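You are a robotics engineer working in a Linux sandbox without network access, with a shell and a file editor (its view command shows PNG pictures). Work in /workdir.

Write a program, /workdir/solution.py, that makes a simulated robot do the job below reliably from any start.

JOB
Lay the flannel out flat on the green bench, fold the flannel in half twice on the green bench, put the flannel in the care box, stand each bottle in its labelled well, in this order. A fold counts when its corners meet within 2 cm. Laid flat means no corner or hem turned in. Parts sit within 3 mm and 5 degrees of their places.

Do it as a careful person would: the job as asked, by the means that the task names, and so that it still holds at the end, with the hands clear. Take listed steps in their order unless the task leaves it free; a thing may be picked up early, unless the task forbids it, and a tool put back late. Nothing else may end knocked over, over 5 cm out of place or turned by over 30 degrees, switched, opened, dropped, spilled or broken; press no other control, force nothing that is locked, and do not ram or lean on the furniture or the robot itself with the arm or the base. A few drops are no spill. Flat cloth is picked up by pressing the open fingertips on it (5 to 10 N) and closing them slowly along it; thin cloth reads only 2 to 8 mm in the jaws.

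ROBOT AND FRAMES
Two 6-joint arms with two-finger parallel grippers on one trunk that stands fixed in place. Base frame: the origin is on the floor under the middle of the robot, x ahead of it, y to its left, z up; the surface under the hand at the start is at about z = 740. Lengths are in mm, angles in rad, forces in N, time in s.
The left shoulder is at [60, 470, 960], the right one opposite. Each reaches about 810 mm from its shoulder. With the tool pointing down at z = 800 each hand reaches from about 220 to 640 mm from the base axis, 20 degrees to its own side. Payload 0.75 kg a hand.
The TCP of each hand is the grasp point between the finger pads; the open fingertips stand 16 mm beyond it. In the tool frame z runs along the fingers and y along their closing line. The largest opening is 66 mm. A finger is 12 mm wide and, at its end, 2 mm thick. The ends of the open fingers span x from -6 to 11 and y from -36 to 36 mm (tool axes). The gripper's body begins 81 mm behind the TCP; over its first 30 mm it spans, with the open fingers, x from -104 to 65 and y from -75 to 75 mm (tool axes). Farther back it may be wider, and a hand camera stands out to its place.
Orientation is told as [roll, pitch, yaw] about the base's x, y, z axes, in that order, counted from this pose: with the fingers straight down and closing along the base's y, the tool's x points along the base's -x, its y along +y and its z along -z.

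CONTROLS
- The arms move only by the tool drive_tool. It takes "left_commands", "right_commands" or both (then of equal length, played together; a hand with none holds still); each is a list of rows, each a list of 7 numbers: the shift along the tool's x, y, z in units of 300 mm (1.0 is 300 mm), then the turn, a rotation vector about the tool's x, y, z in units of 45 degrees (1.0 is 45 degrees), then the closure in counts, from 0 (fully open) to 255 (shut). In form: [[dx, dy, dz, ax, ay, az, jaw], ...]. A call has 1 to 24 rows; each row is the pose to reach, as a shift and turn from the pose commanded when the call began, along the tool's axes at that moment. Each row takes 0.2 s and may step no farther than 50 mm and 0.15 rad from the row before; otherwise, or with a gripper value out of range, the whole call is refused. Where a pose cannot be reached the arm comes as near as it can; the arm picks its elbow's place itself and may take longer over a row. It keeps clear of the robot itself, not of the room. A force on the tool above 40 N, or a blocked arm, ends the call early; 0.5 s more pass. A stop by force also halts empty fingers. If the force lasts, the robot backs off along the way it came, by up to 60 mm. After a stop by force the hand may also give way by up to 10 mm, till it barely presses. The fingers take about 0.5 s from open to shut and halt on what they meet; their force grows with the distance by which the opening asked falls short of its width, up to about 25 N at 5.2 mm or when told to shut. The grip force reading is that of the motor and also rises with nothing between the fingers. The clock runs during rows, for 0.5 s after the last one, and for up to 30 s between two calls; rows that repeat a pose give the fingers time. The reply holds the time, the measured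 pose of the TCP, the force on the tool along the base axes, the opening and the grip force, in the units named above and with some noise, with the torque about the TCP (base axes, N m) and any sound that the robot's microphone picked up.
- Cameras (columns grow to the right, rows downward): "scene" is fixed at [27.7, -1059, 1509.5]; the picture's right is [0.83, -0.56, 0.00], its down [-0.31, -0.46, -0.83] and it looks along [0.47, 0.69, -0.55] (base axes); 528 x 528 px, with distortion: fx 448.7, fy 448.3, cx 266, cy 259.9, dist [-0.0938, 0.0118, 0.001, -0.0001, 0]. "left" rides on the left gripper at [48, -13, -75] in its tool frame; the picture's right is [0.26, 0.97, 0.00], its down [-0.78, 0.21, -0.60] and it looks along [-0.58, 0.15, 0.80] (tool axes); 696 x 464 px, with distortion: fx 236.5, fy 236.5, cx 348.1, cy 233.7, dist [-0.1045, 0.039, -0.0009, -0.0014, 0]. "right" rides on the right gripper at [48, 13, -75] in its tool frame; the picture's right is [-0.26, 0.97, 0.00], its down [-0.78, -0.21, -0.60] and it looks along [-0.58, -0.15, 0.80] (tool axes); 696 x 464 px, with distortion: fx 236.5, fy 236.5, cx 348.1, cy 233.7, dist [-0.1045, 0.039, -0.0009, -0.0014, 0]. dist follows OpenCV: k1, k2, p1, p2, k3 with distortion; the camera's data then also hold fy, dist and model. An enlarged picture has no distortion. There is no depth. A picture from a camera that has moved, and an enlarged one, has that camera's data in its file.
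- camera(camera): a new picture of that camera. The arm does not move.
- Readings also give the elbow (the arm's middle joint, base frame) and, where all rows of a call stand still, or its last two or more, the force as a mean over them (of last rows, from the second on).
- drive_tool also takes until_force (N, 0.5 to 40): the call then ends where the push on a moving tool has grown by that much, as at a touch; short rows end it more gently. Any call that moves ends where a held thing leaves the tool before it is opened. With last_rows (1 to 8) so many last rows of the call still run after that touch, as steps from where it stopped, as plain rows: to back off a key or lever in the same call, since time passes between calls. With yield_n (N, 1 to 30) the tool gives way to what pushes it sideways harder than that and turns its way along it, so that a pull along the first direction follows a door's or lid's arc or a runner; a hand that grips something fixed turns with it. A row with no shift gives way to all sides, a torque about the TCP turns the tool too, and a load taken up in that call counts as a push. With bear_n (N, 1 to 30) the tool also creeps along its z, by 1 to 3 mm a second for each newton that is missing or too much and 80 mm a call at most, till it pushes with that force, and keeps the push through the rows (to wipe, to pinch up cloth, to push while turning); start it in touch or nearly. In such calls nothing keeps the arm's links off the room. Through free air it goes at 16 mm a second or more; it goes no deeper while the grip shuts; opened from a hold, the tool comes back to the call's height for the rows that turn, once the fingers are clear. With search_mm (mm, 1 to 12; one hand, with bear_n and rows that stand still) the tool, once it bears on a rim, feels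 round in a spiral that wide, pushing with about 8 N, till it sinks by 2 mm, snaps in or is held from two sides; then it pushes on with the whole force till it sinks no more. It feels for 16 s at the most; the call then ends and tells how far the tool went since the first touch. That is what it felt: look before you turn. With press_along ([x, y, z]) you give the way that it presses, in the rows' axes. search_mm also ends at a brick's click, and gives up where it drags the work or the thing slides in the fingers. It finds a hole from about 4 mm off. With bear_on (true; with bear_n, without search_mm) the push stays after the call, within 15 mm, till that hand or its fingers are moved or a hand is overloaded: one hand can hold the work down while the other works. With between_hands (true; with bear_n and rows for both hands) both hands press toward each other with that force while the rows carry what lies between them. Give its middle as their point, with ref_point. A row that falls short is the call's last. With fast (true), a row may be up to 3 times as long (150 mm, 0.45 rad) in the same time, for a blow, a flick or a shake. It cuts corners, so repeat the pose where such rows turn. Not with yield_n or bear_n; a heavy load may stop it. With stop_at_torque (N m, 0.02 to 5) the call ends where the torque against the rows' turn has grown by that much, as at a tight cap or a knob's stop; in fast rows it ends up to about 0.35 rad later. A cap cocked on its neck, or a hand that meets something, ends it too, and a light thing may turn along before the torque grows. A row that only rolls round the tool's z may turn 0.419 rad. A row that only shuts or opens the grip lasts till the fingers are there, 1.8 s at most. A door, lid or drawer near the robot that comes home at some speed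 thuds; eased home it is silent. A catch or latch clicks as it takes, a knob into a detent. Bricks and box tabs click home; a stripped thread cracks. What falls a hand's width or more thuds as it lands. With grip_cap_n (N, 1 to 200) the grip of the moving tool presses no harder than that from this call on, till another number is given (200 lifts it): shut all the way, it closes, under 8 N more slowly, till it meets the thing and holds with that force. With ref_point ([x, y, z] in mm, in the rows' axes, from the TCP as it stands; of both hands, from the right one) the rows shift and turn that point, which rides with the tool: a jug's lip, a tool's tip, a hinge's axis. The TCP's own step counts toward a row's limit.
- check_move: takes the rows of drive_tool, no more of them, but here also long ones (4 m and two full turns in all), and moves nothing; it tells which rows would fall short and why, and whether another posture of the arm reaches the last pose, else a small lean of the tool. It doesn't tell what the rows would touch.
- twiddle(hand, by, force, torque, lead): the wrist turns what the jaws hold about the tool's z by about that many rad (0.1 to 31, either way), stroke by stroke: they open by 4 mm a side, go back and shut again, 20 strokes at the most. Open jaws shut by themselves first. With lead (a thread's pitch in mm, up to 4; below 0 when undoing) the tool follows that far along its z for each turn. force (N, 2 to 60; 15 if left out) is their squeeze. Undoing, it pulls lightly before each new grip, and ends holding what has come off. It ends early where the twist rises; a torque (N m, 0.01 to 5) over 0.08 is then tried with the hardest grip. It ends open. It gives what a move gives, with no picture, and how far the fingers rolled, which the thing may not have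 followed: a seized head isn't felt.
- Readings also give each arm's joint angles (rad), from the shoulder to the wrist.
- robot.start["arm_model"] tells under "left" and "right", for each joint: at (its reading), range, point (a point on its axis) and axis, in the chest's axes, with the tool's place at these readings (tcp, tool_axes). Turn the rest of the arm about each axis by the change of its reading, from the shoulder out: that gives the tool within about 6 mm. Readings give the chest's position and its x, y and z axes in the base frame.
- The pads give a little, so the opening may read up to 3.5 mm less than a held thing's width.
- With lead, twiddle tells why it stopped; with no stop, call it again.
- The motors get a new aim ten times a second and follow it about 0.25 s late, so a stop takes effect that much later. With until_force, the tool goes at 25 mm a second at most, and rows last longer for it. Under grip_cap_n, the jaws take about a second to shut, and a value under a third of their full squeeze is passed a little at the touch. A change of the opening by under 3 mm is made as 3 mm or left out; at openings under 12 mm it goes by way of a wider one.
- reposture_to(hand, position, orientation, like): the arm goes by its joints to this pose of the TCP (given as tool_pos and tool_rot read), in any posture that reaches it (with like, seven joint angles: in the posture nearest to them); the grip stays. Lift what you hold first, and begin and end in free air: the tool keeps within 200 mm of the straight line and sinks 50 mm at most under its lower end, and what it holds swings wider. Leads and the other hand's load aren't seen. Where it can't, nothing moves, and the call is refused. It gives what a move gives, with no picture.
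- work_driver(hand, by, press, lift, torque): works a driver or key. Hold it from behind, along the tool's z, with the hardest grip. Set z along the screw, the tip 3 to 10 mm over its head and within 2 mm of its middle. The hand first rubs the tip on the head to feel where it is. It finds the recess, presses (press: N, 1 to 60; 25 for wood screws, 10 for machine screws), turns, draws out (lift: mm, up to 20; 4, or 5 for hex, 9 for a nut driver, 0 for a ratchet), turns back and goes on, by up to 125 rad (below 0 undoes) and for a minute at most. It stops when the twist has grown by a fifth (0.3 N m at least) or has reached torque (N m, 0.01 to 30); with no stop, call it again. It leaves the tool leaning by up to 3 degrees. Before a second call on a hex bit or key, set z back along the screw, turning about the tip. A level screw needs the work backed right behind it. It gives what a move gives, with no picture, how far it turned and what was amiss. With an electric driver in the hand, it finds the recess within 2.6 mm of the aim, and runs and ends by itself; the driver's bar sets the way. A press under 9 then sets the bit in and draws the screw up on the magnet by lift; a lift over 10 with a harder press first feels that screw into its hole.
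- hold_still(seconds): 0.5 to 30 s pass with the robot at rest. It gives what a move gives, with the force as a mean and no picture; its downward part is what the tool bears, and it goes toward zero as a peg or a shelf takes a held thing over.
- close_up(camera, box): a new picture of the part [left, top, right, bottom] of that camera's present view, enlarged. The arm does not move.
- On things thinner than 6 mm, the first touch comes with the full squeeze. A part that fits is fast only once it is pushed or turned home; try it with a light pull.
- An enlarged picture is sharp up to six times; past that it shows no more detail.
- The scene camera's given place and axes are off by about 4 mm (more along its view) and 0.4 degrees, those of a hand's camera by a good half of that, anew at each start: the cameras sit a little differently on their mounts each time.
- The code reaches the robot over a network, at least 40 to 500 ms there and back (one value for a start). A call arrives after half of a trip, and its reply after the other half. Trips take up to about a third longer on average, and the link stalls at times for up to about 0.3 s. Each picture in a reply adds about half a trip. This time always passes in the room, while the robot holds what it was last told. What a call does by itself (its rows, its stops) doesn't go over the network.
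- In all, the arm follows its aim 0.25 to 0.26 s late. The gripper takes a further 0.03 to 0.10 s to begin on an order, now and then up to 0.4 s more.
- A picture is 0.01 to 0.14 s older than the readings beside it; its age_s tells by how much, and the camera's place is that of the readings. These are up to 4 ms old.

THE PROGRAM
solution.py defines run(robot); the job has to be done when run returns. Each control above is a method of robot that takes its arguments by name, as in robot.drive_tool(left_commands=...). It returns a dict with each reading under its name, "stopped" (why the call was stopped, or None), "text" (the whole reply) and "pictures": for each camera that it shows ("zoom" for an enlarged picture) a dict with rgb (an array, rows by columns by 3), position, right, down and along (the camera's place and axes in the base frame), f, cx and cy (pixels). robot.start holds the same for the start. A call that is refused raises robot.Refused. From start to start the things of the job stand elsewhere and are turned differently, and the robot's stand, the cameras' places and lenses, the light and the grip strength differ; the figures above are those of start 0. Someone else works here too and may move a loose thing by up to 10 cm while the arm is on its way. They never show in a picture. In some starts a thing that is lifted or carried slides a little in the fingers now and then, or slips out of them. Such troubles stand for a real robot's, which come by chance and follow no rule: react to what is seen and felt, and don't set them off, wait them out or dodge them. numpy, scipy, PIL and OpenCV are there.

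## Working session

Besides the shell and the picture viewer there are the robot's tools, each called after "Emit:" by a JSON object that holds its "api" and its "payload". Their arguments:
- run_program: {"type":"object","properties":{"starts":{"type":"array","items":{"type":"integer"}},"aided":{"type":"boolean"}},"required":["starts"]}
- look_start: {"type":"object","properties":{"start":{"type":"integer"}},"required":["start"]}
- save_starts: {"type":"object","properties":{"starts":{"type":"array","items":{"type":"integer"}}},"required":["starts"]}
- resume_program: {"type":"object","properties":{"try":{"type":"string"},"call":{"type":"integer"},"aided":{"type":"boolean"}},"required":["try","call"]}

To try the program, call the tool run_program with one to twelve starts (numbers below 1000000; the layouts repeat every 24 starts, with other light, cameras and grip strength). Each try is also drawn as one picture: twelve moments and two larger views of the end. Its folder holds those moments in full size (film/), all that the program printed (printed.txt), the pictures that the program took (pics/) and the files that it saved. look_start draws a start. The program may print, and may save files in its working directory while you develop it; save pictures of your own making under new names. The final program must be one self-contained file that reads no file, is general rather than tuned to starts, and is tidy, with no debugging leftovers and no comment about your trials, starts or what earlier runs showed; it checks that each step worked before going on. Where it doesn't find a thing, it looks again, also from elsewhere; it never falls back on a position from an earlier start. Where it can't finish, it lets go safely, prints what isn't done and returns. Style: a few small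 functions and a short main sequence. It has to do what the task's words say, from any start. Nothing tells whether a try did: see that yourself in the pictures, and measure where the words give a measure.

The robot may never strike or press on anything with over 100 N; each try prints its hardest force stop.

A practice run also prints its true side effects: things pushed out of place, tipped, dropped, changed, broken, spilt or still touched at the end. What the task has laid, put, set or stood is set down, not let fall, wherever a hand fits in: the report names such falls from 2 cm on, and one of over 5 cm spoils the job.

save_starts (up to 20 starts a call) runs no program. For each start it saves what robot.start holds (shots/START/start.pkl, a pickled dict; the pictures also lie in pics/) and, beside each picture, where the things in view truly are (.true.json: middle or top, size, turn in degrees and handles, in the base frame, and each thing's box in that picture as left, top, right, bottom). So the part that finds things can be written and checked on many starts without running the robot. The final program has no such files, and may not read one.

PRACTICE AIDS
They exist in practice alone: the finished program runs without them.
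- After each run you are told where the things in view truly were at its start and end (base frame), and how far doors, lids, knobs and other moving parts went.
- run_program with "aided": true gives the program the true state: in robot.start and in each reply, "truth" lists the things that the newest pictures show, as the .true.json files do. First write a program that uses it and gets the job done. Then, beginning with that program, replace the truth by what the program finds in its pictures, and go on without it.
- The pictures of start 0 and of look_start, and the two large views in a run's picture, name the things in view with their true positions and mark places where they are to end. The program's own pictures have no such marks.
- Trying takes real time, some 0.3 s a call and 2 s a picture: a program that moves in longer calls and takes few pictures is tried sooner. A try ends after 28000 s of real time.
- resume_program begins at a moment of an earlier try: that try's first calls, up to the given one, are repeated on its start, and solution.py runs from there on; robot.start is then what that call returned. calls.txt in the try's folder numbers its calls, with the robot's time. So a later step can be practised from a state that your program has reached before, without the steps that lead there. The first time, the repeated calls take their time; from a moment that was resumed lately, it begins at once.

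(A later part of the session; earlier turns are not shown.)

```bash
cd /workdir; cat src/cloth.py
```

```text
# ---------------------------------------------------------------- seeing the flannel

class Sheet:
    """The flannel's shape on the bench, or in the box, as several views show it together."""
    CELL = 1.5

    def __init__(self, rig, views, earlier=None, height=1, boxed=False):
        self.views, self.points = views, grid(rig.bench, BENCH_HALF - 3, self.CELL, height)
        self.room = off_box(rig.box, self.points)
        pictures = [view.from_above(self.points) for view in views]
        green = np.any([is_green(rgb) for rgb in pictures], 0)
        shown = np.any([is_orange(rgb, view.gain) for rgb, view in zip(pictures, views)], 0)
        orange = (shown if earlier is None else shown | earlier.mask) & ~green & (self.room < 30 if boxed else self.room > 14)
        orange = cv2.morphologyEx(orange.astype(np.uint8), cv2.MORPH_CLOSE, np.ones((3, 3)))
        orange = cv2.morphologyEx(orange, cv2.MORPH_OPEN, np.ones((3, 3)))
        contours = cv2.findContours(orange, cv2.RETR_EXTERNAL, cv2.CHAIN_APPROX_NONE)[0]
        contour = max(contours, key=cv2.contourArea, default=np.zeros((1, 1, 2), int))
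        filled = cv2.drawContours(np.zeros_like(orange), [contour], 0, 1, -1)
        self.mask, self.body = filled > 0, self.points[cv2.morphologyEx(filled, cv2.MORPH_OPEN, np.ones((11, 11))) > 0]
        if len(self.body) * self.CELL ** 2 < 2500:
            raise Trouble("the flannel is not to be seen")
        self.area = self.mask.sum() * self.CELL ** 2
        self.inside = self.points[self.mask]
        self.raised = self.points[shown & ~self.mask]  # what stands above the bench shows beside its own place
        self.middle = self.inside.mean(0)
        cells = contour[:, 0, 1], contour[:, 0, 0]
        self.outline = self.points[cells]
        self.clear = cv2.dilate(green.astype(np.uint8), np.ones((9, 9)))[cells] > 0

    def angles(self, cells):
        """The inner angle at each point of the outline, between the points so many cells to either side."""
        before, after = (np.roll(self.outline, k, 0) - self.outline for k in (cells, -cells))
        return np.arctan2(np.cross(after, before)[:, 2], (before * after).sum(1)) % math.tau

    def bulk(self, point):
        """How much the cloth near a point stands up from the bench (0 to 1)."""
        return (norm(self.raised - point) < 40).sum() * self.CELL ** 2 / (math.pi * 40 ** 2)

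    def tips(self):
        """Points that stand out: for each its place, the way out and how much it looks like a corner (0 to 1)."""
        angles = np.array([self.angles(cells) for cells in (10, 20, 32)])
        sharp = angles[1]
        peaks = (sharp < 2.5) & np.all([sharp <= np.roll(sharp, k) for k in range(-14, 15)], 0)
        outward = unit(2 * self.outline - np.roll(self.outline, 20, 0) - np.roll(self.outline, -20, 0))
        square = np.exp(-(((angles - 1.64) / 0.33) ** 2).mean(0)) * self.clear
        return [(self.outline[k], outward[k], square[k] * (0.5 + 0.5 * math.exp(-self.bulk(self.outline[k]) / 0.08)))
                for k in np.flatnonzero(peaks & self.clear)]

    def same_tip(self, point, outward):
        """The tip that another look showed at about this place."""
        near = self.outline[norm(self.outline - point) < 45]
        if len(near) == 0:
            raise Trouble("the flannel is no longer where it was")
        return near[(near @ outward).argmax()]

    def grip_near(self, point, yaw, gap, margin):
        """The place nearest to a point at which both open fingertips stand on the cloth, clear of the box."""
        depth = cv2.distanceTransform(self.mask.astype(np.uint8), cv2.DIST_L2, 5) * self.CELL
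        places = self.inside[norm(self.inside - point) < 90]
        ends = [a * toward(yaw) + b * toward(yaw + math.pi / 2) for a in (-5, 5) for b in (-gap / 2, 0, gap / 2)]
        cells = np.round((places[:, None] + ends - self.points[0, 0])[..., :2] / self.CELL).astype(int)
        cells = np.clip(cells, 0, np.array(depth.shape) - 1)
        short = np.maximum(margin - depth[cells[..., 0], cells[..., 1]], 0).sum(1)
        cramped = np.maximum(32 - self.room[cells[..., 0], cells[..., 1]], 0).max(1)
        return places[(norm(places - point) + 4 * short + 3 * cramped).argmin()]

    def corners(self):
        """Where the four straight sides of the outline meet: near right, far right, far left, near left."""
        corners = np.c_[cv2.boxPoints(cv2.minAreaRect(self.body[:, :2].astype(np.float32))), [TOP] * 4]
        corners = np.array(sorted(corners, key=lambda corner: bearing(corner - self.middle)))
        for window in (25, 12, 8):
            lines = []
            for a, b in zip(corners, np.roll(corners, -1, 0)):
                along = (self.outline - a) @ unit(b - a) / norm(b - a)
                off = (self.outline - a) @ np.cross(UP, unit(b - a))
                side = self.outline[(along > 0.08) & (along < 0.92) & (np.abs(off) < window)]
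                side = side if len(side) >= 10 else np.array([a, b])
                lines.append(cv2.fitLine(side[:, :2].astype(np.float32), cv2.DIST_HUBER, 0, 0.01, 0.01).ravel())
            corners = np.array([at_height(p[2:] + p[:2] * np.linalg.lstsq(np.c_[p[:2], -q[:2]], q[2:] - p[2:])[0][0], 0)
                                for p, q in zip(lines[-1:] + lines, lines)])
        return corners

    def missing(self, corners):
        """How far each of these corners lies from the cloth."""
        return norm(self.outline[:, None] - corners).min(0)


def sides(corners):
    return norm(np.roll(corners, -1, 0) - corners)


def lane(rig, half=CLOTH / 2):
    """The y along which the flannel, reaching so far to either side, is worked: between the arms and clear of the box."""
    return max(0.0, on_box(rig.box, BOX_CORNERS)[:, 1].max() + 40 + max(half, CLOTH / 2))


def near_edge(rig):
    return rig.bench[0] - BENCH_HALF[0]


def watching(hand, point):
    """A pose well above the bench from which the hand's camera sees around this point."""
    way = (point - SHOULDER[hand]) * [1, 1, 0]
    reach = np.clip(norm(way) - 290, 240, 330)
    tilt = np.clip(math.atan2(norm(way) - reach, 330) - 0.25, -0.1, 0.65)
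    return at_height(SHOULDER[hand] + reach * unit(way), 330), facing(bearing(way), tilt)


def views_of(rig, point, hands=HANDS):
    """Pictures of a place by the scene camera and by these empty hands."""
    rise(rig, hands)
    for hand in hands:
        rig.unwind(hand)
        rig.gap[hand] = OPEN
    rig.move({hand: [watching(hand, point)] for hand in hands})
    return [rig.look(hand) for hand in hands] + [rig.look_at(point, 330)]


def survey(rig, point):
    """The flannel, looked for at this place first and then all over the bench."""
    for place in (point, at_height(rig.bench + [-150, 300], 0), at_height(rig.bench - [150, 200], 0)):
        views = views_of(rig, place)
        try:
            sheet = Sheet(rig, views)
        except Trouble:
            continue
        return sheet if norm(sheet.middle - place) < 130 else Sheet(rig, views_of(rig, sheet.middle))
    raise Trouble("the flannel is not to be seen")


# ---------------------------------------------------------------- handling the flannel

def rise(rig, hands, height=130):
    low = {hand: rig.pose(hand) for hand in hands if rig.tip(hand)[2] < TOP + height - 20}
    if low:
        rig.move({hand: [leaned(hand, tip + (TOP + height - tip[2]) * unit(UP - 0.5 * axes[:, 2]), axes)]
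                  for hand, (tip, axes) in low.items()})


def holds(rig, hand):
    return rig.gap[hand] == 0 and 0.6 < rig.opening(hand) < 15


def pinch(rig, poses, gap, follow=STILL):
    """Presses the open fingertips on the cloth and closes them along it, the hands following one finger."""
    stand(rig, poses, gap)
    gaps = [gap] * 10 + [*np.linspace(gap, 0, 12)] + [0.0] * 2
    if rig.bear({hand: [(follow * (gap - g) / 2, STILL, g) for g in gaps] for hand in poses}, 6):
        rig.drive({hand: [(STILL, STILL, 0.0)] * 3 for hand in poses}, may_stop=True)
    return all(holds(rig, hand) for hand in poses)


def release(rig, hands, gap=30.0):
    rig.drive({hand: [(STILL, STILL, g) for g in np.linspace(4, gap, 5)] for hand in hands}, may_stop=True)


def let_go(rig, hands):
    release(rig, hands)
    rise(rig, hands)


def iron(rig, ways):
    """Presses the shut fingertips on the cloth and opens them, the hands following the finger that goes this way."""
    gaps = [0.0] * 10 + [*np.linspace(4, 60, 14)]
    lines = {hand: level(rig.pose(hand)[1][:, 1]) for hand in ways}
    rig.bear({hand: [(lines[hand] * (lines[hand] @ way) * gap / 2, STILL, gap) for gap in gaps]
              for hand, way in ways.items()}, 4)
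    if min(rig.opening(hand) for hand in ways) < 25:
        release(rig, ways)
    rise(rig, ways)


def take(rig, sheet, hand, point, outward, inset, axes):
    """Pinches the cloth by one of its tips, or this far off it, after a close look."""
    for gap, margin in ((38, 4), (52, 7)):
        rig.gap[hand] = OPEN
        rig.move({hand: [(at_height(point + inset - 25 * outward, 0) + 120 * unit(UP - axes[:, 2]), axes)]})
        sheet = Sheet(rig, [rig.look(hand)], sheet)
        point = sheet.same_tip(point, outward)
        yaw = bearing(np.cross(axes[:, 1], UP))
        place = sheet.grip_near(point + inset, yaw, gap, margin)
        axes = min((facing(yaw, tilt_of(axes) + more) for more in np.arange(0, 0.3, 0.03)),
                   key=lambda option: overreach(hand, place, option))
        if pinch(rig, {hand: (place, axes)}, gap, 0.8 * axes[:, 1] * (unit(place - point) @ axes[:, 1])):
            return
        let_go(rig, [hand])
    raise Trouble("the fingers do not get hold of the flannel")


def pinch_poses(hand, point, yaw):
    """Ways to stand both fingertips on the bench at a point, each with how poor it is; yaw is the one wished for."""
    options = []
    for twist in (0, 0.4, -0.4, 0.8, -0.8, 1.2, -1.2, 1.57, -1.57):
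        tilts = [tilt for tilt in np.arange(0, 0.85, 0.05) if reaches(hand, at_height(point, -5), facing(yaw + twist, tilt))]
        if abs(yaw + twist - bearing(point - SHOULDER[hand])) < 2.0:
            for tilt in {*tilts[:1], *[tilt for tilt in tilts if tilt > 0.44][:1]}:
                pose = point, facing(yaw + twist, tilt)
                options.append((14 * abs(twist) + 15 * tilt + 100 * max(tilt - 0.6, 0), balls(hand, *pose), pose[1]))
    return options


def grips(hand, point, outward, yaw, inset=STILL):
    """The like for pinching a tip, each with what take() needs."""
    return [(cost, cover, (point, outward, inset, axes))
            for cost, cover, axes in pinch_poses(hand, point + inset - 25 * outward, yaw)]


def best_grips(lefts, rights):
    """The least poor of these ways for both hands, and how poor it is."""
    best = np.inf, None
    for a in sorted(lefts, key=lambda way: way[0]):
        for b in rights:
            if a[0] + b[0] < best[0] and (room := room_between(a[1], b[1])) > 20:
                best = min(best, (a[0] + b[0] + 2 * max(45 - room, 0), {"left": a[2], "right": b[2]}),
                           key=lambda option: option[0])
    return best


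def choose_pair(sheet, laid):
    """Two tips, most likely neighbouring corners and not the two that were just laid, with the way to take each."""
    best, tips = (-2.0, None), sheet.tips()
    for left in tips:
        for right in tips:
            apart, yaw = norm(left[0] - right[0]), bearing(np.cross(left[0] - right[0], UP))
            if 170 < apart < (350 if sheet.area > 55000 else 450) and abs(yaw) < 1.9:
                cost, pair = best_grips(grips("left", *left[:2], yaw), grips("right", *right[:2], yaw))
                score = 1.5 * (left[2] + right[2]) - abs(apart - CLOTH) / 90 - (cost + 10 * abs(yaw)) / 70
                score -= 1.5 * (len(laid) > 0 and norm(laid - [left[0], right[0]]).max() < 60)
                best = max(best, (score, pair), key=lambda option: option[0])
    return best[1]


def hem_pair(sheet, far, inset):
    """The ways to take the near or the far hem, this far from its corners."""
    corners = sheet.corners()[[2, 1] if far else [3, 0]]
    along, ways = unit(corners[0] - corners[1]), []
    for hand, corner in zip(HANDS, corners):
        outward, shift = unit(corner - sheet.middle), -SIDE[hand] * inset * along
        tip = sheet.same_tip(corner, outward)
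        ways.append(grips(hand, tip, outward, bearing(np.cross(along, UP)), shift + corner - tip if inset else STILL))
    return best_grips(*ways)[1]


def trail(rig, hand):
    """Lets the flannel hang from one hand and draws it out on the bench toward the other arm."""
    end = vec(max(410, near_edge(rig) + 140), -SIDE[hand] * 45, 0)
    way = SIDE[hand] * LEFT * (1 if hand == "left" else 0.4)
    tip = rig.tip(hand)
    track = [at_height((tip + end + 200 * way) / 2, max(tip[2] - TOP, 200)), at_height(end + 420 * way, 410)]
    rig.move({hand: [reaching(hand, point) for point in track]}, 32, ease=5)
    track = [at_height(end + along * way, height) for along, height in ((370, 360), (190, 180), (0, 18))]
    rig.move({hand: [reaching(hand, point) for point in track]}, 32, ease=5)
    iron(rig, {hand: STILL})


def take_one(rig, sheet, hands, merit):
    """Takes the tip of the greatest merit with one of these hands and returns that hand."""
    options = [(merit(*tip) - cost + 30 * (hand == "left"), hand, grip) for tip in sheet.tips() for hand in hands
               for cost, _, grip in grips(hand, *tip[:2], bearing(tip[0] - SHOULDER[hand]))]
    if not options:
        raise Trouble("the flannel is out of reach")
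    _, hand, grip = max(options, key=lambda option: option[0])
    take(rig, sheet, hand, *grip)
    return hand


def fetch(rig, sheet, stuck):
    """With one hand, draws the flannel to where both reach it or, if it is there, trails it out by its likeliest corner."""
    shift = vec(max(400, near_edge(rig) + 120), 110, sheet.middle[2]) - sheet.middle
    if stuck or norm(shift) < 60 or sheet.area > 45000:
        return trail(rig, take_one(rig, sheet, HANDS, lambda tip, _, square: 30 * square + 0.3 * norm(tip - sheet.middle)))
    hand = take_one(rig, sheet, HANDS, lambda tip, *_: (tip - sheet.middle) @ unit(shift))
    start = rig.tip(hand)
    end = start + shift + 20 * unit(shift)
    rig.move({hand: [reaching(hand, at_height(*place)) for place in ((start, 26), (end, 26), (end, 18))]}, 20, ease=5)
    iron(rig, {hand: 0.6 * unit(shift)})


def draw_near(rig, sheet):
    """Slides the flannel under the right hand's fingertips till that hand reaches its far corner; returns its shape."""
    corner = sheet.outline[(sheet.outline @ vec(1, -0.7, 0)).argmax()]
    excess = norm((corner - SHOULDER["right"])[:2]) - 620
    if excess < 25:
        return sheet
    stand(rig, {"right": reaching("right", sheet.grip_near(corner + vec(-1.3 * excess - 40, 25, 0), 0, 10, 15))}, 0.0)
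    rig.bear({"right": [(-1.3 * excess * share * AHEAD, STILL, 0.0) for share in [0] * 9 + [*np.linspace(0, 1, 15)]]}, 4)
    return survey(rig, sheet.middle)


def span(rig):
    return norm(rig.tip("left") - rig.tip("right"))


def holding(middle, half, twists, lean=0.3):
    """Poses with the hands to either side of middle, each twisted as it took the cloth, and room between them."""
    yaw = bearing(np.cross(half, UP))
    while True:
        poses = {hand: leaned(hand, middle + SIDE[hand] * half,
                              turn(-SIDE[hand] * lean * toward(yaw)) @ facing(yaw + twists[hand])) for hand in HANDS}
        lean += 0.1
        if room_between(*(balls(hand, *poses[hand]) for hand in HANDS)) > 30 or lean > 0.9:
            return poses


def squared(poses):
    """The like poses in which each hand's two fingertips are level, if the arms have room for them."""
    level_poses = {}
    for hand, (tip, axes) in poses.items():
        options = pinch_poses(hand, tip, bearing(np.cross(axes[:, 1], UP)))
        level_poses[hand] = tip, min(options, key=lambda option: option[0])[2] if options else axes
    return level_poses if room_between(*(balls(hand, *level_poses[hand]) for hand in HANDS)) > 15 else poses


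def carry(rig, stations, step=30.0):
    rig.move({hand: [poses[hand] for poses in stations] for hand in HANDS}, step, ease=5)


def stretch(rig, poses):
    """Moves the hands apart till the cloth between them holds them back."""
    for step in range(18):
        before = span(rig)
        rig.move({hand: [(rig.tip(hand) + SIDE[hand] * 7 * LEFT, poses[hand][1])] for hand in HANDS})
        if step > 1 and span(rig) - before < 10.5:
            break


def lay(rig, sheet, turn_over):
    """Lifts the flannel between the hands, pulls it taut and draws it out on the bench; returns where they let go."""
    left, right = rig.tip("left"), rig.tip("right")
    middle, half = (left + right) / 2, (left - right) * [0.5, 0.5, 0]
    ahead = level(np.cross(half, UP))
    twists = {hand: turn_between(facing(bearing(ahead)), facing(bearing(-rig.pose(hand)[1][:, 0])))[2] for hand in HANDS}
    high, width = vec(470, lane(rig), TOP + 335), norm(half) - 13
    carry(rig, [holding(at_height(middle, 60), half, twists, 0.1),
                holding(at_height((middle + high) / 2, 240), width * level(level(half) + LEFT), twists),
                holding(high, width * LEFT, twists)])
    stretch(rig, holding(high, width * LEFT, twists))
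    half, near = (span(rig) / 2 - 2) * LEFT, max(NEAR, near_edge(rig) + 25)
    outward = span(rig) > CLOTH or ((middle - sheet.middle) @ ahead > 0) != turn_over
    start, end = (230, 605) if outward else (near + 375, near)

    def station(share, height, lean=0.3):
        return holding(vec(start + share * (end - start), lane(rig, half[1] + 5), TOP + height), half, twists, lean)

    carry(rig, [station(0, 320)], 25)
    carry(rig, [station(0.2, 275), station(0.62, 125, 0.2), station(0.88, 50, 0.1), squared(station(1, 20, 0))], 28)
    laid = np.array([rig.tip(hand) for hand in HANDS])
    if turn_over:
        let_go(rig, HANDS)
    else:
        iron(rig, {hand: 0.6 * SIDE[hand] * LEFT for hand in HANDS})
    return laid


def put_down(rig):
    """After a mishap: brings whatever the hands still hold down to the bench and lets go."""
    for _ in range(3):
        holders = [hand for hand in HANDS if holds(rig, hand)]
        try:
            if len(holders) == 1 and rig.tip(holders[0])[2] > TOP + 100:
                rig.grip({*HANDS} - {*holders}, OPEN)
                park(rig, {*HANDS} - {*holders})
                trail(rig, holders[0])
            elif holders:
                shift = AHEAD * (near_edge(rig) + 170 - rig.tip(holders[0])[0]) * (rig.tip(holders[0])[2] > TOP + 100)
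                rig.move({hand: [leaned(hand, tip, rig.pose(hand)[1])
                                 for tip in (rig.tip(hand) + shift, at_height(rig.tip(hand) + shift, 25))]
                          for hand in holders}, 30)
            return let_go(rig, HANDS)
        except Trouble:
            continue


def stand(rig, poses, gap, height=13):
    """Brings the fingertips to just above these points of the bench."""
    rig.gap.update({hand: gap for hand in poses})
    low = {hand: (at_height(point, height + 11 * math.sin(tilt_of(axes))) - 2 * level(point - SHOULDER[hand]), axes)
           for hand, (point, axes) in poses.items()}  # pressing spreads an arm a little
    rig.move({hand: [(tip + 60 * UP, axes), (tip + 8 * UP, axes)] for hand, (tip, axes) in low.items()})
    rig.settle(low, 2.0, 0.015)


def sweep(rig, corner, way):
    """Pins the cloth with one fingertip while the other, held a little higher, strokes a corner outward."""
    options = [(cost + 100 * abs(axes[:, 0] @ way), hand, axes) for hand in HANDS for side in (-1, 1)
               for cost, _, axes in pinch_poses(hand, corner - 30 * way, bearing(side * np.cross(UP, way)))]
    if options:
        _, hand, axes = min(options, key=lambda option: option[0])
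        heel = 8 * math.sin(tilt_of(axes)) * level(axes[:, 2])
        stand(rig, {hand: (corner - 64 * way + heel, turn(0.05 * np.cross(way, UP)) @ axes)}, 0.0)
        gaps = [0.0] * 9 + [*np.linspace(4, OPEN, 13)] + [OPEN] * 2
        rig.bear({hand: [(way * gap / 2, STILL, gap) for gap in gaps]}, 4)
        rise(rig, [hand])
        rig.move({hand: [watching(hand, corner)]})


def flaws(sheet):
    """The numbers of the corners that are turned in or stand up."""
    corners = sheet.corners()
    bulks = np.array([sheet.bulk(point) for point in corners])
    return {*np.flatnonzero((sheet.missing(corners) > 12.5) | (bulks > 0.12))}


def is_spread(sheet, leeway):
    """Whether the flannel has its full length and width."""
    return (np.sort(sides(sheet.corners())) > vec(293, 293, 312, 312) - leeway).all() and sheet.area > 92500 - 350 * leeway


def shake_out(rig, sheet, pair, turn_over=False):
    """Lays the flannel by this pair of grips and returns where the hands let go."""
    for hand in HANDS:
        take(rig, sheet, hand, *pair[hand])
    return lay(rig, sheet, turn_over)


def smooth(rig, sheet, bad):
    """Strokes these corners outward."""
    corners = sheet.corners()
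    for k in bad:
        sweep(rig, corners[k], unit(unit(corners[k] - corners[[k - 1, k - 3]]).sum(0)))


def turn_out(rig, sheet, pair, far):
    """Turns the flannel over by the near or the far hem, strokes out the other hem's corners and lays it by those."""
    laid = shake_out(rig, sheet, pair, turn_over=True)
    sheet = survey(rig, vec(450, lane(rig), TOP))
    if sheet.area < 68000:
        return laid
    if bad := flaws(sheet) & HEMS[far]:
        smooth(rig, sheet, bad)
        sheet = survey(rig, sheet.middle)
    pair = hem_pair(sheet, far, 0)
    return shake_out(rig, sheet, pair) if pair else laid


def lay_again(rig, sheet, holds_far, thorough):
    """Lays a nearly flat flannel anew by its better or less tried hem, if need be by way of its other face."""
    bad = flaws(sheet)
    far = min(HEMS, key=lambda far: len(bad & HEMS[far]) + 0.6 * holds_far[-2:].count(far) + 0.1 * (holds_far[-1:] == [far]))
    sheet = draw_near(rig, sheet) if far else sheet
    if thorough and bad and (pair := hem_pair(sheet, far, 40)):
        return turn_out(rig, sheet, pair, far)
    if pair := hem_pair(sheet, far, 0) or hem_pair(sheet, not far, 0) or choose_pair(sheet, []):
        return shake_out(rig, sheet, pair)
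    raise Trouble("the flannel is out of reach")


def flatten(rig):
    """Shakes the flannel out and smooths it till it lies flat, and returns its shape."""
    place, areas, laid, holds_far, relays, swept = vec(450, lane(rig) + 120, TOP), [], [], [], 0, False
    for _ in range(ROUNDS):
        sheet = survey(rig, place)
        place, bad = vec(450, lane(rig), TOP), flaws(sheet)
        if is_spread(sheet, 10 + min(relays, 5)) and not bad:
            return sheet
        swept = bad and not swept and is_spread(sheet, 16)
        areas.append(sheet.area)
        stuck = len(areas) > 3 and max(areas[-3:]) < 1.05 * areas[-4]
        try:
            if swept:
                smooth(rig, sheet, bad)
                continue
            if sheet.area > 80000 and sheet.missing(sheet.corners()).max() < 45:
                areas, relays = [], relays + 1
                laid = lay_again(rig, sheet, holds_far, relays % 3 == 0)
            else:
                sheet = draw_near(rig, sheet) if sheet.area > 58000 and holds_far[-1:] == [False] else sheet
                if stuck or not (pair := choose_pair(sheet, laid)):
                    areas, laid, holds_far = [], [], []
                    fetch(rig, sheet, stuck)
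                    continue
                laid = shake_out(rig, sheet, pair)
            holds_far.append(laid[0, 0] > 450)
        except Trouble:
            put_down(rig)
    raise Trouble("the flannel does not come to lie flat")
```

```bash
cd /workdir; cat src/bottles.py src/fold.py src/main.py
```

```text
# ---------------------------------------------------------------- seeing the bottles and the box

def greenness(rgb):
    return np.clip((rgb[..., 1] - np.maximum(rgb[..., 0], rgb[..., 2])) / (rgb[..., 1] + 15) / 0.15, 0, 1)


def likeness(view, name, feet, way=UP, sunk=False):
    """How much the picture looks like this bottle (0 to 1) with its foot at each of a grid of places."""
    radius, height, redness = BOTTLES[name]
    sight = view.position - feet
    near = radius * unit(sight - (sight @ way)[..., None] * way)
    body, label, cap = (view.from_above(feet + offset) for offset in (
        0.9 * near + (height - 24) * way if sunk else near + 12 * way, near + 48 * way, 0.6 * near + (height - 5) * way))
    tests = ((np.abs(np.log((body[..., 0] + 1) / (body[..., 1] + 1) / redness)) < 0.23) & (body[..., 1] > 2.1 * body[..., 2]),
             (label.min(-1) > 0.62 * label.max(-1)) & (label[..., 0] > np.maximum(0.88 * label[..., 1], 70)),
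             (cap.max(-1) > 1) & (cap.max(-1) < 75) & ~is_green(cap))
    return np.prod([cv2.blur(test.astype(np.float32), (4, 4)) for test in tests], 0)


def fit_bottle(view, name, guess, whole=True):
    """The place near a guess at which the outline of the bottle, or of its lower part, stands out best from the green."""
    radius, height, _ = BOTTLES[name]
    yaw = bearing(view.position - guess)
    rim = [(toward(yaw + a), radius - 1, 0.5) for a in np.linspace(-1.2, 1.2, 13)]
    rim += [(toward(yaw + side * 1.45), radius, z) for side in (-1, 1) for z in np.linspace(4, height - 30 if whole else 22, 9)]
    rim += [(-toward(yaw + a), 11, height) for a in np.linspace(-1, 1, 7) if whole]
    outer, inner = (np.array([(r + step) * way + z * UP for way, r, z in rim]) for step in (1.5, -1.5))
    for half, step in ((16, 2), (3, 0.25)):
        places = grid(guess, half, step).reshape(-1, 1, 3)
        contrast = (greenness(view.from_above(places + outer)) - greenness(view.from_above(places + inner))).mean(1)
        guess = places[contrast > contrast.max() - 0.02, 0].mean(0)
    return guess, contrast.max()


def find_bottles(rig, names):
    """Where these bottles stand on the bench; one that is seen nowhere is left out."""
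    places = grid(rig.bench, BENCH_HALF - 10, 3)
    scores = dict.fromkeys(names, 0.0)
    for look, (x, y) in enumerate(((100, -300), (100, -30), (-100, -400), (100, 250), (-150, 0), (200, -450))):
        point = at_height(rig.bench + [x, y], 0)
        for view in views_of(rig, point, ["right" if point[1] < 100 else "left"]):
            scores = {name: scores[name] + likeness(view, name, places) * (off_box(rig.box, places) > 5) for name in names}
        if look and all(score.max() > 0.9 for score in scores.values()):
            break
    return {name: places[np.unravel_index(score.argmax(), score.shape)]
            for name, score in scores.items() if score.max() > 0.5}


def find_box(rig):
    """Looks where the box stands now."""
    views = views_of(rig, on_box(rig.box, STILL), ["right"])
    for guess in (rig.box, rough_box(views[0], rig.bench)):
        box, rest = fit_borders(views, lambda view, box: (view, [part[-64:] for part in borders(rig.bench, box, view.position)]),
                                guess, vec(40, 40, 0.2), (20, 12, 6, 4, 3))
        if rest < 1.2:
            rig.box = box
            return views
    raise Trouble("the care box is not to be seen")


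def find_well(view, box, name):
    """The middle of the mouth of the well that fits this bottle, and how clearly it shows (0 to 1)."""
    radius = BOTTLES[name][0] + 0.8
    points = on_box(box, grid(vec(0, WELLS), (108, 36), 0.5, STRIP - TOP))
    red = view.from_above(points)[..., 0]
    light = np.clip(red / (np.percentile(red, 75) + 1) - 0.5, 0, 0.5) * 2
    off = norm(grid(STILL, 24, 0.5)[..., :2]) - radius
    ring = np.sign(off) * (np.abs(off) < 2.5)
    fit = cv2.filter2D(light, -1, ring / np.where(ring > 0, (ring > 0).sum(), (ring < 0).sum()))[40:-40, 40:-40]
    return points[40:-40, 40:-40][fit > fit.max() - 0.01].mean(0), fit.max()


def seated(rig):
    """The places of the bottles that stand in the wells."""
    views = [*find_box(rig), rig.look_at(on_box(rig.box, vec(0, WELLS, 50)), 130)]
    places = on_box(rig.box, grid(vec(0, WELLS), (90, 6), 1.5, 4 - TOP))
    scores = {name: sum(likeness(view, name, places, sunk=True) for view in views) for name in BOTTLES}
    return {name: places[np.unravel_index(score.argmax(), score.shape)] for name, score in scores.items()
            if score.max() > 0.5 and find_well(views[0], rig.box, name)[1] < 0.42}


# ---------------------------------------------------------------- handling the bottles

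def around(point, others, tilts):
    """The best axes for the right hand to hold a bottle at this point, clear of other bottles."""
    options = []
    for spin in (0, 0.3, -0.3, 0.6, -0.6, 0.9, -0.9):
        for tilt in tilts:
            axes = facing(bearing(point - SHOULDER["right"]) + spin, tilt)
            tip = point + TIP * axes[:, 2]
            middles, radii = balls("right", tip, axes)
            cover = np.vstack([tip + FINGER_BALLS[:, :3] @ axes.T, middles[2:]]), np.r_[FINGER_BALLS[:, 3], radii[2:]]
            room = min([room_between(cover, (other + np.outer([20, 50, 84], UP), 18)) for other in others], default=99)
            options.append((100 * tilt + 15 * abs(spin) + 4 * max(10 - room, 0) + 20 * overreach("right", tip, axes), axes))
    return min(options, key=lambda option: option[0])[1]


def pick(rig, name, foot, others):
    """Grips a bottle below its shoulder and notes where its foot is from the fingertips, in the tool's axes."""
    radius, height, _ = BOTTLES[name]
    axes = around(at_height(foot, height - 36), others, np.arange(0, 1.2, 0.04))
    rig.gap["right"] = OPEN
    for back in (110, 70):
        rig.move({"right": [(at_height(foot, height - 36) + back * (UP - 1.2 * axes[:, 2] * [1, 1, 0]), axes)]})
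        foot, contrast = fit_bottle(rig.look("right"), name, foot)
        if contrast < 0.45:
            raise Trouble(f"the {name} bottle is no longer where it was")
    tip = at_height(foot, height - 36) + TIP * axes[:, 2]
    rig.settle({"right": (tip + 62 * UP - 10 * axes[:, 2], axes)}, 2.5)
    rig.move({"right": [(tip - 10 * axes[:, 2], axes)]}, 25)
    rig.settle({"right": (tip, axes)})
    rig.drive({"right": [(STILL, STILL, gap) for gap in (54, 46, 40, 34, 28, 20, 0, 0)]}, may_stop=True)
    if abs(rig.opening("right") - 2 * radius + 1.5) > 4:
        raise Trouble(f"the fingers have missed the {name} bottle")
    seen, contrast = fit_bottle(rig.look("right"), name, foot, whole=False)
    tip, rig.gripped = rig.pose("right")
    rig.held = ((seen if contrast > 0.5 and norm(seen - foot) < 5 else foot) - tip) @ rig.gripped


def held_foot(rig):
    tip, axes = rig.pose("right")
    return tip + axes @ rig.held


def upright(rig, point, others):
    """The right hand's axes for standing the held bottle at this point."""
    axes = rig.gripped
    best = around(at_height(point, 60), others, [tilt_of(axes)])
    return turn(UP * (bearing(np.cross(best[:, 1], UP)) - bearing(np.cross(axes[:, 1], UP)))) @ axes


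def with_foot(rig, point, height, axes):
    """The pose that has the held bottle's foot at this height above a point."""
    return at_height(point, height) - axes @ rig.held, axes


def bring(rig, point, height, axes, others):
    """Carries the held bottle to above this point, over whatever is in the way."""
    start, now = held_foot(rig), rig.pose("right")[1]
    track = np.linspace(start, point, 20)
    over = max(height, 48 if off_box(rig.box, track).min() < 35 else 18)
    over = 120 if any(norm((track - other)[:, :2]).min() < 65 for other in others) else over
    rig.move({"right": [with_foot(rig, start, over, now), with_foot(rig, point, over, axes)]}, 35, ease=3)
    rig.settle({"right": with_foot(rig, point, height, axes)}, 2.5)
    if rig.opening("right") < 20:
        raise Trouble("the bottle has slipped from the fingers")


def lower(rig, point, floor, axes):
    """Lets the held bottle down on a point by small steps till it bears on something; returns how far it is above the floor."""
    height = held_foot(rig)[2] - TOP
    for _ in range(30):
        rig.move({"right": [with_foot(rig, point if height > STRIP - 6 else held_foot(rig), height - 2.5, axes)]})
        before, height = height, held_foot(rig)[2] - TOP
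        if height < floor + 0.5 or before - height < 1.2 and rig.reading["right_ft_force"][2] > 10:
            break
    return height - floor


def leave(rig):
    """Opens the right hand and lifts it off a standing bottle."""
    width = rig.opening("right")
    rig.drive({"right": [(STILL, STILL, min(width + more, OPEN)) for more in (5, 12, 22)]}, may_stop=True)
    tip, axes = rig.pose("right")
    rig.move({"right": [(tip + 70 * UP - 10 * axes[:, 2], axes), leaned("right", tip + 120 * UP - 30 * axes[:, 2], axes)]}, 30)


def free_spot(rig, others):
    """A place beyond the box, away from the flannel's lane, that the right hand reaches well."""
    spots = grid(vec(rig.box[0] + 235, -480), (60, 130), 10).reshape(-1, 3)
    cost = norm(spots - at_height(SHOULDER["right"], 0)) + 0.3 * np.abs(spots[:, 1] + 450)
    cost += 1000 * (np.abs(spots[:, :2] - rig.bench) > BENCH_HALF - 35).any(1)
    return spots[(cost + sum(20 * np.maximum(85 - norm(spots - other), 0) for other in others)).argmin()]


def set_aside(rig, others):
    """Stands the held bottle on a free part of the bench."""
    spot = free_spot(rig, others)
    axes = upright(rig, spot, others)
    bring(rig, spot, 10, axes, others)
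    lower(rig, spot, 0, axes)
    leave(rig)


def stand_in_well(rig, name, well, others):
    """Looks at the held bottle's well from close by and lets the bottle down into it."""
    axes = upright(rig, well, others)
    beside = 54 * level(axes[:, 1]) - 110 * math.sin(tilt_of(axes)) * level(axes[:, 2])
    for off in (0, 1.5, -1.5):
        bring(rig, well + beside, 48, axes, others)
        well, clearness = find_well(rig.look("right"), rig.box, name)
        if clearness < 0.38:
            raise Trouble(f"the well for the {name} bottle is not to be seen")
        aim = well + off * np.cross(UP, level(axes[:, 1]))
        rig.move({"right": [with_foot(rig, aim, 46, axes)]})
        rig.settle({"right": with_foot(rig, aim, 36, axes)}, 1.0)
        if lower(rig, aim, 4, axes) < 11:
            return leave(rig)
    raise Trouble(f"the {name} bottle does not go into its well")


def move_bottle(rig, feet, names, others, into_well):
    """Takes the nearest of the named bottles and stands it aside or, if it is near enough, in its well."""
    name = min(names, key=lambda name: norm(feet[name] - SHOULDER["right"]))
    others = [*others, *(foot for other, foot in feet.items() if other != name)]
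    try:
        if into_well and norm((feet[name] - SHOULDER["right"])[:2]) < 622:
            well = find_well(views_of(rig, on_box(rig.box, vec(-60, WELLS, 0)), ["right"])[0], rig.box, name)[0]
            pick(rig, name, feet[name], others)
            stand_in_well(rig, name, well, others)
        else:
            pick(rig, name, feet[name], others)
            set_aside(rig, others)
    except Trouble:
        if rig.gap["right"] == 0 and rig.opening("right") > 20 and rig.held is not None:
            set_aside(rig, others)
        else:
            leave(rig)
    rig.held = None


def clear_lane(rig):
    """Stands the bottles aside that are where the flannel and the hands have to go."""
    for _ in range(6):
        feet = find_bottles(rig, BOTTLES)
        names = [name for name, foot in feet.items() if foot[1] > lane(rig) - 310 or foot[0] < rig.box[0] + 145]
        if not names:
            return
        move_bottle(rig, feet, names, [], False)


def place_bottles(rig):
    """Stands each bottle in its well."""
    for _ in range(10):
        wells = seated(rig)
        if len(wells) == len(BOTTLES):
            return
        feet = find_bottles(rig, [name for name in BOTTLES if name not in wells])
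        if not feet:
            break
        move_bottle(rig, feet, feet, wells.values(), True)
    raise Trouble("not every bottle is seen standing in its well")


# ---------------------------------------------------------------- folding the flannel and putting it away

def edgewise(lean, nod=0.3, yaw=0.0):
    """Tool axes with one finger above the other: the fingers lean by lean toward the left and by nod ahead."""
    return turn(UP * yaw) @ turn(AHEAD * lean) @ facing(0, nod)


def upward(axes):
    """The way from the lower fingertip to the upper one."""
    return axes[:, 1] * np.sign(axes[2, 1])


def by_lower(point, height, axes, gap):
    """The pose that has the lower fingertip at this height above a point."""
    return at_height(point, height) + gap / 2 * upward(axes), axes


def clamp(rig, hand, least, share=0.3):
    """Shuts the fingers on layers at least this thick, the hand sinking by a share of their travel."""
    gap, way = rig.gap[hand], upward(rig.pose(hand)[1])
    rig.drive({hand: [(-share * (gap - g) * way, STILL, g) for g in [*np.linspace(gap, 0, 12), 0.0, 0.0]]}, may_stop=True)
    if rig.opening(hand) < least:
        raise Trouble("the fingers have missed a layer of the flannel")


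def side_grip(sheet, hand):
    """The pose for pinching the middle of this hand's side hem."""
    corners = sheet.corners()
    inward = SIDE[hand] * level(corners[:2].mean(0) - corners[2:].mean(0))
    return (corners[2:] if hand == "left" else corners[:2]).mean(0) + 14 * inward, facing(bearing(inward), 0.5)


def first_fold(rig, sheet, length):
    """Lifts the flannel by the middles of its side hems and lays it down doubled; the hands keep hold of the fold."""
    rough = {hand: side_grip(sheet, hand) for hand in HANDS}
    rig.move({hand: [(at_height(point, 130) + SIDE[hand] * 50 * LEFT, axes)] for hand, (point, axes) in rough.items()})
    poses = {hand: side_grip(Sheet(rig, [rig.look(hand)], sheet), hand) for hand in HANDS}
    if max(norm(poses[hand][0] - rough[hand][0]) for hand in HANDS) > 16:
        raise Trouble("the flannel is no longer where it was")
    if not pinch(rig, poses, 44):
        raise Trouble("the fingers do not get hold of the side hems")
    across = poses["left"][0] - poses["right"][0]
    middle, half, hang = (rig.tip("left") + rig.tip("right")) / 2, norm(across) / 2 + 1.5, length / 2 - 19
    end = vec(max(325, near_edge(rig) + 35), max(lane(rig), 30), 0)

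    def station(point, height, lean=0.0, way=LEFT):
        return {hand: leaned(hand, at_height(point + SIDE[hand] * half * way, height),
                             turn(-lean * LEFT) @ facing(bearing(-SIDE[hand] * way), 0.5)) for hand in HANDS}

    carry(rig, [station(middle, 40, 0, level(across)), station(middle, hang + 50, 0, level(across)),
                station(end + 215 * AHEAD, hang + 45, 0.3)], 22)
    rig.settle(station(end + 215 * AHEAD, hang + 20, 0.3), 2, 0.1)
    rig.play([station(end + x * AHEAD, hang + z, 0.3) for x, z in ((145, 6), (60, -45), (45, -60), (45, -60))], fast=True)
    carry(rig, [station(end, 22)], 18)


def take_end(rig):
    """The right hand holds the fold up, while the left one slides from it along the strip's end and takes both layers."""
    end = at_height(rig.tip("left"), 0)
    release(rig, ["right"], 36)
    rise(rig, ["right"], 90)

    def pinching(x, y, height):
        return end + vec(x, y, height), facing(-math.pi / 2, 0.7)

    def astride(x, y, height):
        return leaned("right", end + vec(x, y, height), facing(math.pi / 2, 0.7))

    def at_hem(x, y, height, swing=0.8, lean=-1.1):
        return end + vec(x, y, height), turn(swing * LEFT) @ edgewise(lean, 0.4)

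    rig.gap["right"] = 50
    rig.move({"left": [pinching(8, -4, 55)]}, 12)
    rig.move({"right": [astride(6, -100, 110)]})
    rig.move({"right": [astride(6, -50, 44)], "left": [pinching(8, -4, 55)]}, 15)
    rig.settle({"right": astride(6, -50, 44), "left": pinching(8, -4, 55)}, 3, 0.05)
    clamp(rig, "right", 1.0, 0.0)
    release(rig, ["left"], 36)
    rig.move({"left": [pinching(8, 56, 105)]}, 20)
    rig.gap["left"] = OPEN
    rig.move({"left": [at_hem(20, 100, 75)]})
    rig.move({"right": [astride(20, -50, 70)], "left": [at_hem(20, 60, 55)]}, 12)
    rig.settle({"right": astride(20, -50, 70), "left": at_hem(20, 50, 55)}, 3, 0.05)
    rig.move({"left": [at_hem(20, -18, 55)]}, 12)
    rig.move({"left": [at_hem(45, -22, 44, 0.6), at_hem(70, -23, 43, 0.4)]}, 10, may_stop=True)
    clamp(rig, "left", 1.0)
    rig.move({"left": [at_hem(68, -15, 32, 0, -0.95)], "right": [astride(-4, -50, 34)]}, 10)
    release(rig, ["right"], 36)
    rig.move({"right": [astride(-4, -90, 100)]})


def second_fold(rig, width):
    """Draws the strip out straight and turns the end that the left hand holds over onto the other end."""
    start = vec(rig.tip("left")[0] + 8, 335, TOP)
    rig.move({"right": [watching("right", start - 200 * LEFT)]})
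    rig.move({"left": [(start + 32 * UP, edgewise(-0.9))]}, 20, ease=5)
    corners = Sheet(rig, views_of(rig, start - 170 * LEFT, ["right"])).corners()
    way, start = level(corners[:2].mean(0) - corners[2:].mean(0)), rig.tip("left")
    travel = 2 * (corners[:2].mean(0) - start) @ way - width - 10

    def pose(along, height, lean):
        return leaned("left", at_height(start + along * way, height), edgewise(lean, yaw=bearing(way) + math.pi / 2))

    rig.move({"left": [pose(14, 58, -0.4), pose(47, 72, 0.15), pose(89, 68, 0.45), pose(124, 66, 0.5),
                       pose(travel - 70, 66, 0.5), pose(travel - 5, 45, 0.5)]}, 14, ease=3)
    rig.settle({"left": pose(travel, 24, 0.5)}, 2, 0.1)
    release(rig, ["left"], 26)
    rig.move({"left": [pose(travel + 35, 45, 0.45), pose(travel + 35, 120, 0.4)]}, 12)


def from_overhead(rig, hand, point, boxed=False):
    """The folded flannel at about this place, as this hand's camera shows it between the open fingers."""
    rise(rig, HANDS)
    rig.gap[hand] = OPEN
    rig.move({hand: [(at_height(point - vec(40, SIDE[hand] * 43, 0), 300), facing(0))],
              OTHER[hand]: [parked(rig, OTHER[hand])]})
    whole = rig.look(hand)
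    pixels = np.clip(whole.project(grid(point, 140, 280).reshape(-1, 3)), 0, whole.rgb.shape[1::-1])
    return Sheet(rig, [rig.look(hand, [*pixels.min(0), *pixels.max(0)])], height=9 if boxed else 5, boxed=boxed)


def unevenness(stack, size):
    """How much the stack is larger than a quarter of the flannel, lacks of its corners and shows of hems inside them."""
    corners = stack.corners()
    points = grid(stack.middle, 100, 1, 10)
    shade = np.log(cv2.GaussianBlur(stack.views[-1].from_above(points)[..., :2].sum(-1), (0, 0), 1) + 20)
    depth = np.min([(points - a) @ np.cross(UP, unit(b - a)) for a, b in zip(corners, np.roll(corners, -1, 0))], 0)
    hems = (np.hypot(*np.gradient(shade))[depth > 24] > 0.045).sum()
    return vec((sides(corners) - np.tile(size, 2) / 2).max(), stack.missing(corners).max(), hems)


def check_folds(stack, size):
    if (unevenness(stack, size) > [14, 20, 150]).any():
        raise Trouble("the corners of the folded flannel do not meet")


def fold(rig, sheet, size):
    """Folds the flat flannel in half twice and returns the shape of the stack."""
    first_fold(rig, sheet, size[0])
    take_end(rig)
    second_fold(rig, size[1])
    stack = from_overhead(rig, "left", rig.tip("left") + 85 * LEFT)
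    check_folds(stack, size)
    return stack


def press(rig, hand, point, axes):
    """Stands the open fingertips on the stack."""
    stand(rig, {hand: (point, axes)}, OPEN, 19)
    rig.bear({hand: [(STILL, STILL, OPEN)] * 10}, 4)


def turn_round(rig, stack):
    """Turns the stack on the bench, so that its last fold faces the box."""
    corners = stack.corners()
    yaw = bearing(stack.middle - SHOULDER["left"]) + math.pi / 2
    angle = math.pi + bearing(corners[1] + corners[2] - corners[0] - corners[3])
    press(rig, "left", corners.mean(0), facing(yaw))
    tip = rig.tip("left")
    for shares in np.arange(1, 33).reshape(2, 16) / 32:
        rig.play([{"left": (tip + 40 * share * AHEAD, facing(yaw - angle * share))} for share in shares],
                 may_stop=True, bear_n=4, press_along=[0, 0, 1])
    rise(rig, ["left"])


def take_fold(rig, stack):
    """The left hand puckers the stack's fold into an arch, and the right one reaches under it and takes all layers."""
    corners = stack.corners()
    edge, inward = corners[:2].mean(0), np.cross(UP, level(corners[1] - corners[0]))
    yaw = bearing(inward) - math.pi / 2
    axes, rig.gap["right"] = edgewise(0.95, 0, yaw), 50
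    rig.move({"right": [by_lower(edge - 60 * inward, 120, axes, 50), by_lower(edge - 25 * inward, 25, axes, 50)]})
    rig.settle({"right": by_lower(edge - 20 * inward, 8, axes, 50)})
    press(rig, "left", edge + 32 * inward, facing(bearing(-inward), 0.6))
    rig.bear({"left": [(STILL, STILL, gap) for gap in (62, 58, 54, 50, 46, 46, 46)]}, 5)
    rig.bear({"right": [(STILL, STILL, 50)] * 10}, 2)
    rig.bear({"right": [(along * inward, STILL, 50) for along in np.linspace(2, 42, 20)]}, 2)
    clamp(rig, "right", 2.5)
    rig.gap["left"] = OPEN
    rig.move({"left": [(at_height(edge + 120 * inward, 120), rig.pose("left")[1]), watching("left", on_box(rig.box, STILL))]})
    rig.move({"right": [(at_height(rig.tip("right") - 30 * inward, 32), edgewise(0.78, 0, yaw))]}, 22, ease=3)


def put_in_box(rig):
    """Draws the stack that the right hand holds over the box's wall and lays it down inside."""
    def pose(y, height, lean):
        return leaned("right", on_box(rig.box, vec(0, y, height)), edgewise(lean, 0, rig.box[2]))

    rig.move({"right": [pose(200, 45, 0.75), pose(150, 64, 0.85)]}, 22, ease=5)
    rig.move({"right": [pose(70, 62, 0.95), pose(10, 55, 0.9), pose(-27, 45, 0.85), pose(-47, 24, 0.8)]}, 14, ease=5)
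    release(rig, ["right"], 28)
    rig.move({"right": [pose(-84, 58, 0.8), pose(-94, 130, 0.4)]}, 12)


def take_out(rig):
    """Draws the flannel out of the box onto the bench, if it is in there."""
    try:
        stack = from_overhead(rig, "right", on_box(rig.box, STILL), boxed=True)
    except Trouble:
        return
    inner = stack.inside[off_box(rig.box, stack.inside) < -50]
    if len(inner) > 500 and pinch(rig, {"right": reaching("right", inner.mean(0))}, 44):
        rise(rig, ["right"], 260)
        trail(rig, "right")
    rise(rig, ["right"])


def put_away(rig):
    """Lays the flannel flat, folds it and puts it in the box; after a mishap, it begins again."""
    for attempt in range(ATTEMPTS):
        try:
            if attempt:
                find_box(rig)
                take_out(rig)
            clear_lane(rig)
            sheet = flatten(rig)
            size = sides(sheet.corners()).reshape(2, 2).mean(0)
            stack = fold(rig, sheet, size)
            turn_round(rig, stack)
            find_box(rig)
            take_fold(rig, from_overhead(rig, "left", stack.middle + 40 * AHEAD))
            put_in_box(rig)
            return check_folds(from_overhead(rig, "right", on_box(rig.box, STILL), boxed=True), size)
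        except Trouble as trouble:
            reason = trouble
            put_down(rig)
    raise Trouble(f"the flannel does not lie neatly folded in the box ({reason})")


# ---------------------------------------------------------------- the job

def get_bearings(rig):
    """Finds the bench, the box and the arms' errors, with the hands elsewhere at each new look."""
    for choice in range(3):
        try:
            park(rig, choice=choice)
            find_bench(rig)
            for hand in HANDS:
                calibrate(rig, hand)
            return
        except Trouble as trouble:
            reason = trouble
    raise Trouble(reason)


def run(robot):
    rig = Rig(robot)
    try:
        get_bearings(rig)
    except Trouble as trouble:
        return print("Nothing is done:", trouble)
    for step in (put_away, place_bottles, park):
        try:
            step(rig)
        except Trouble as trouble:
            print("Not done:", trouble)
```

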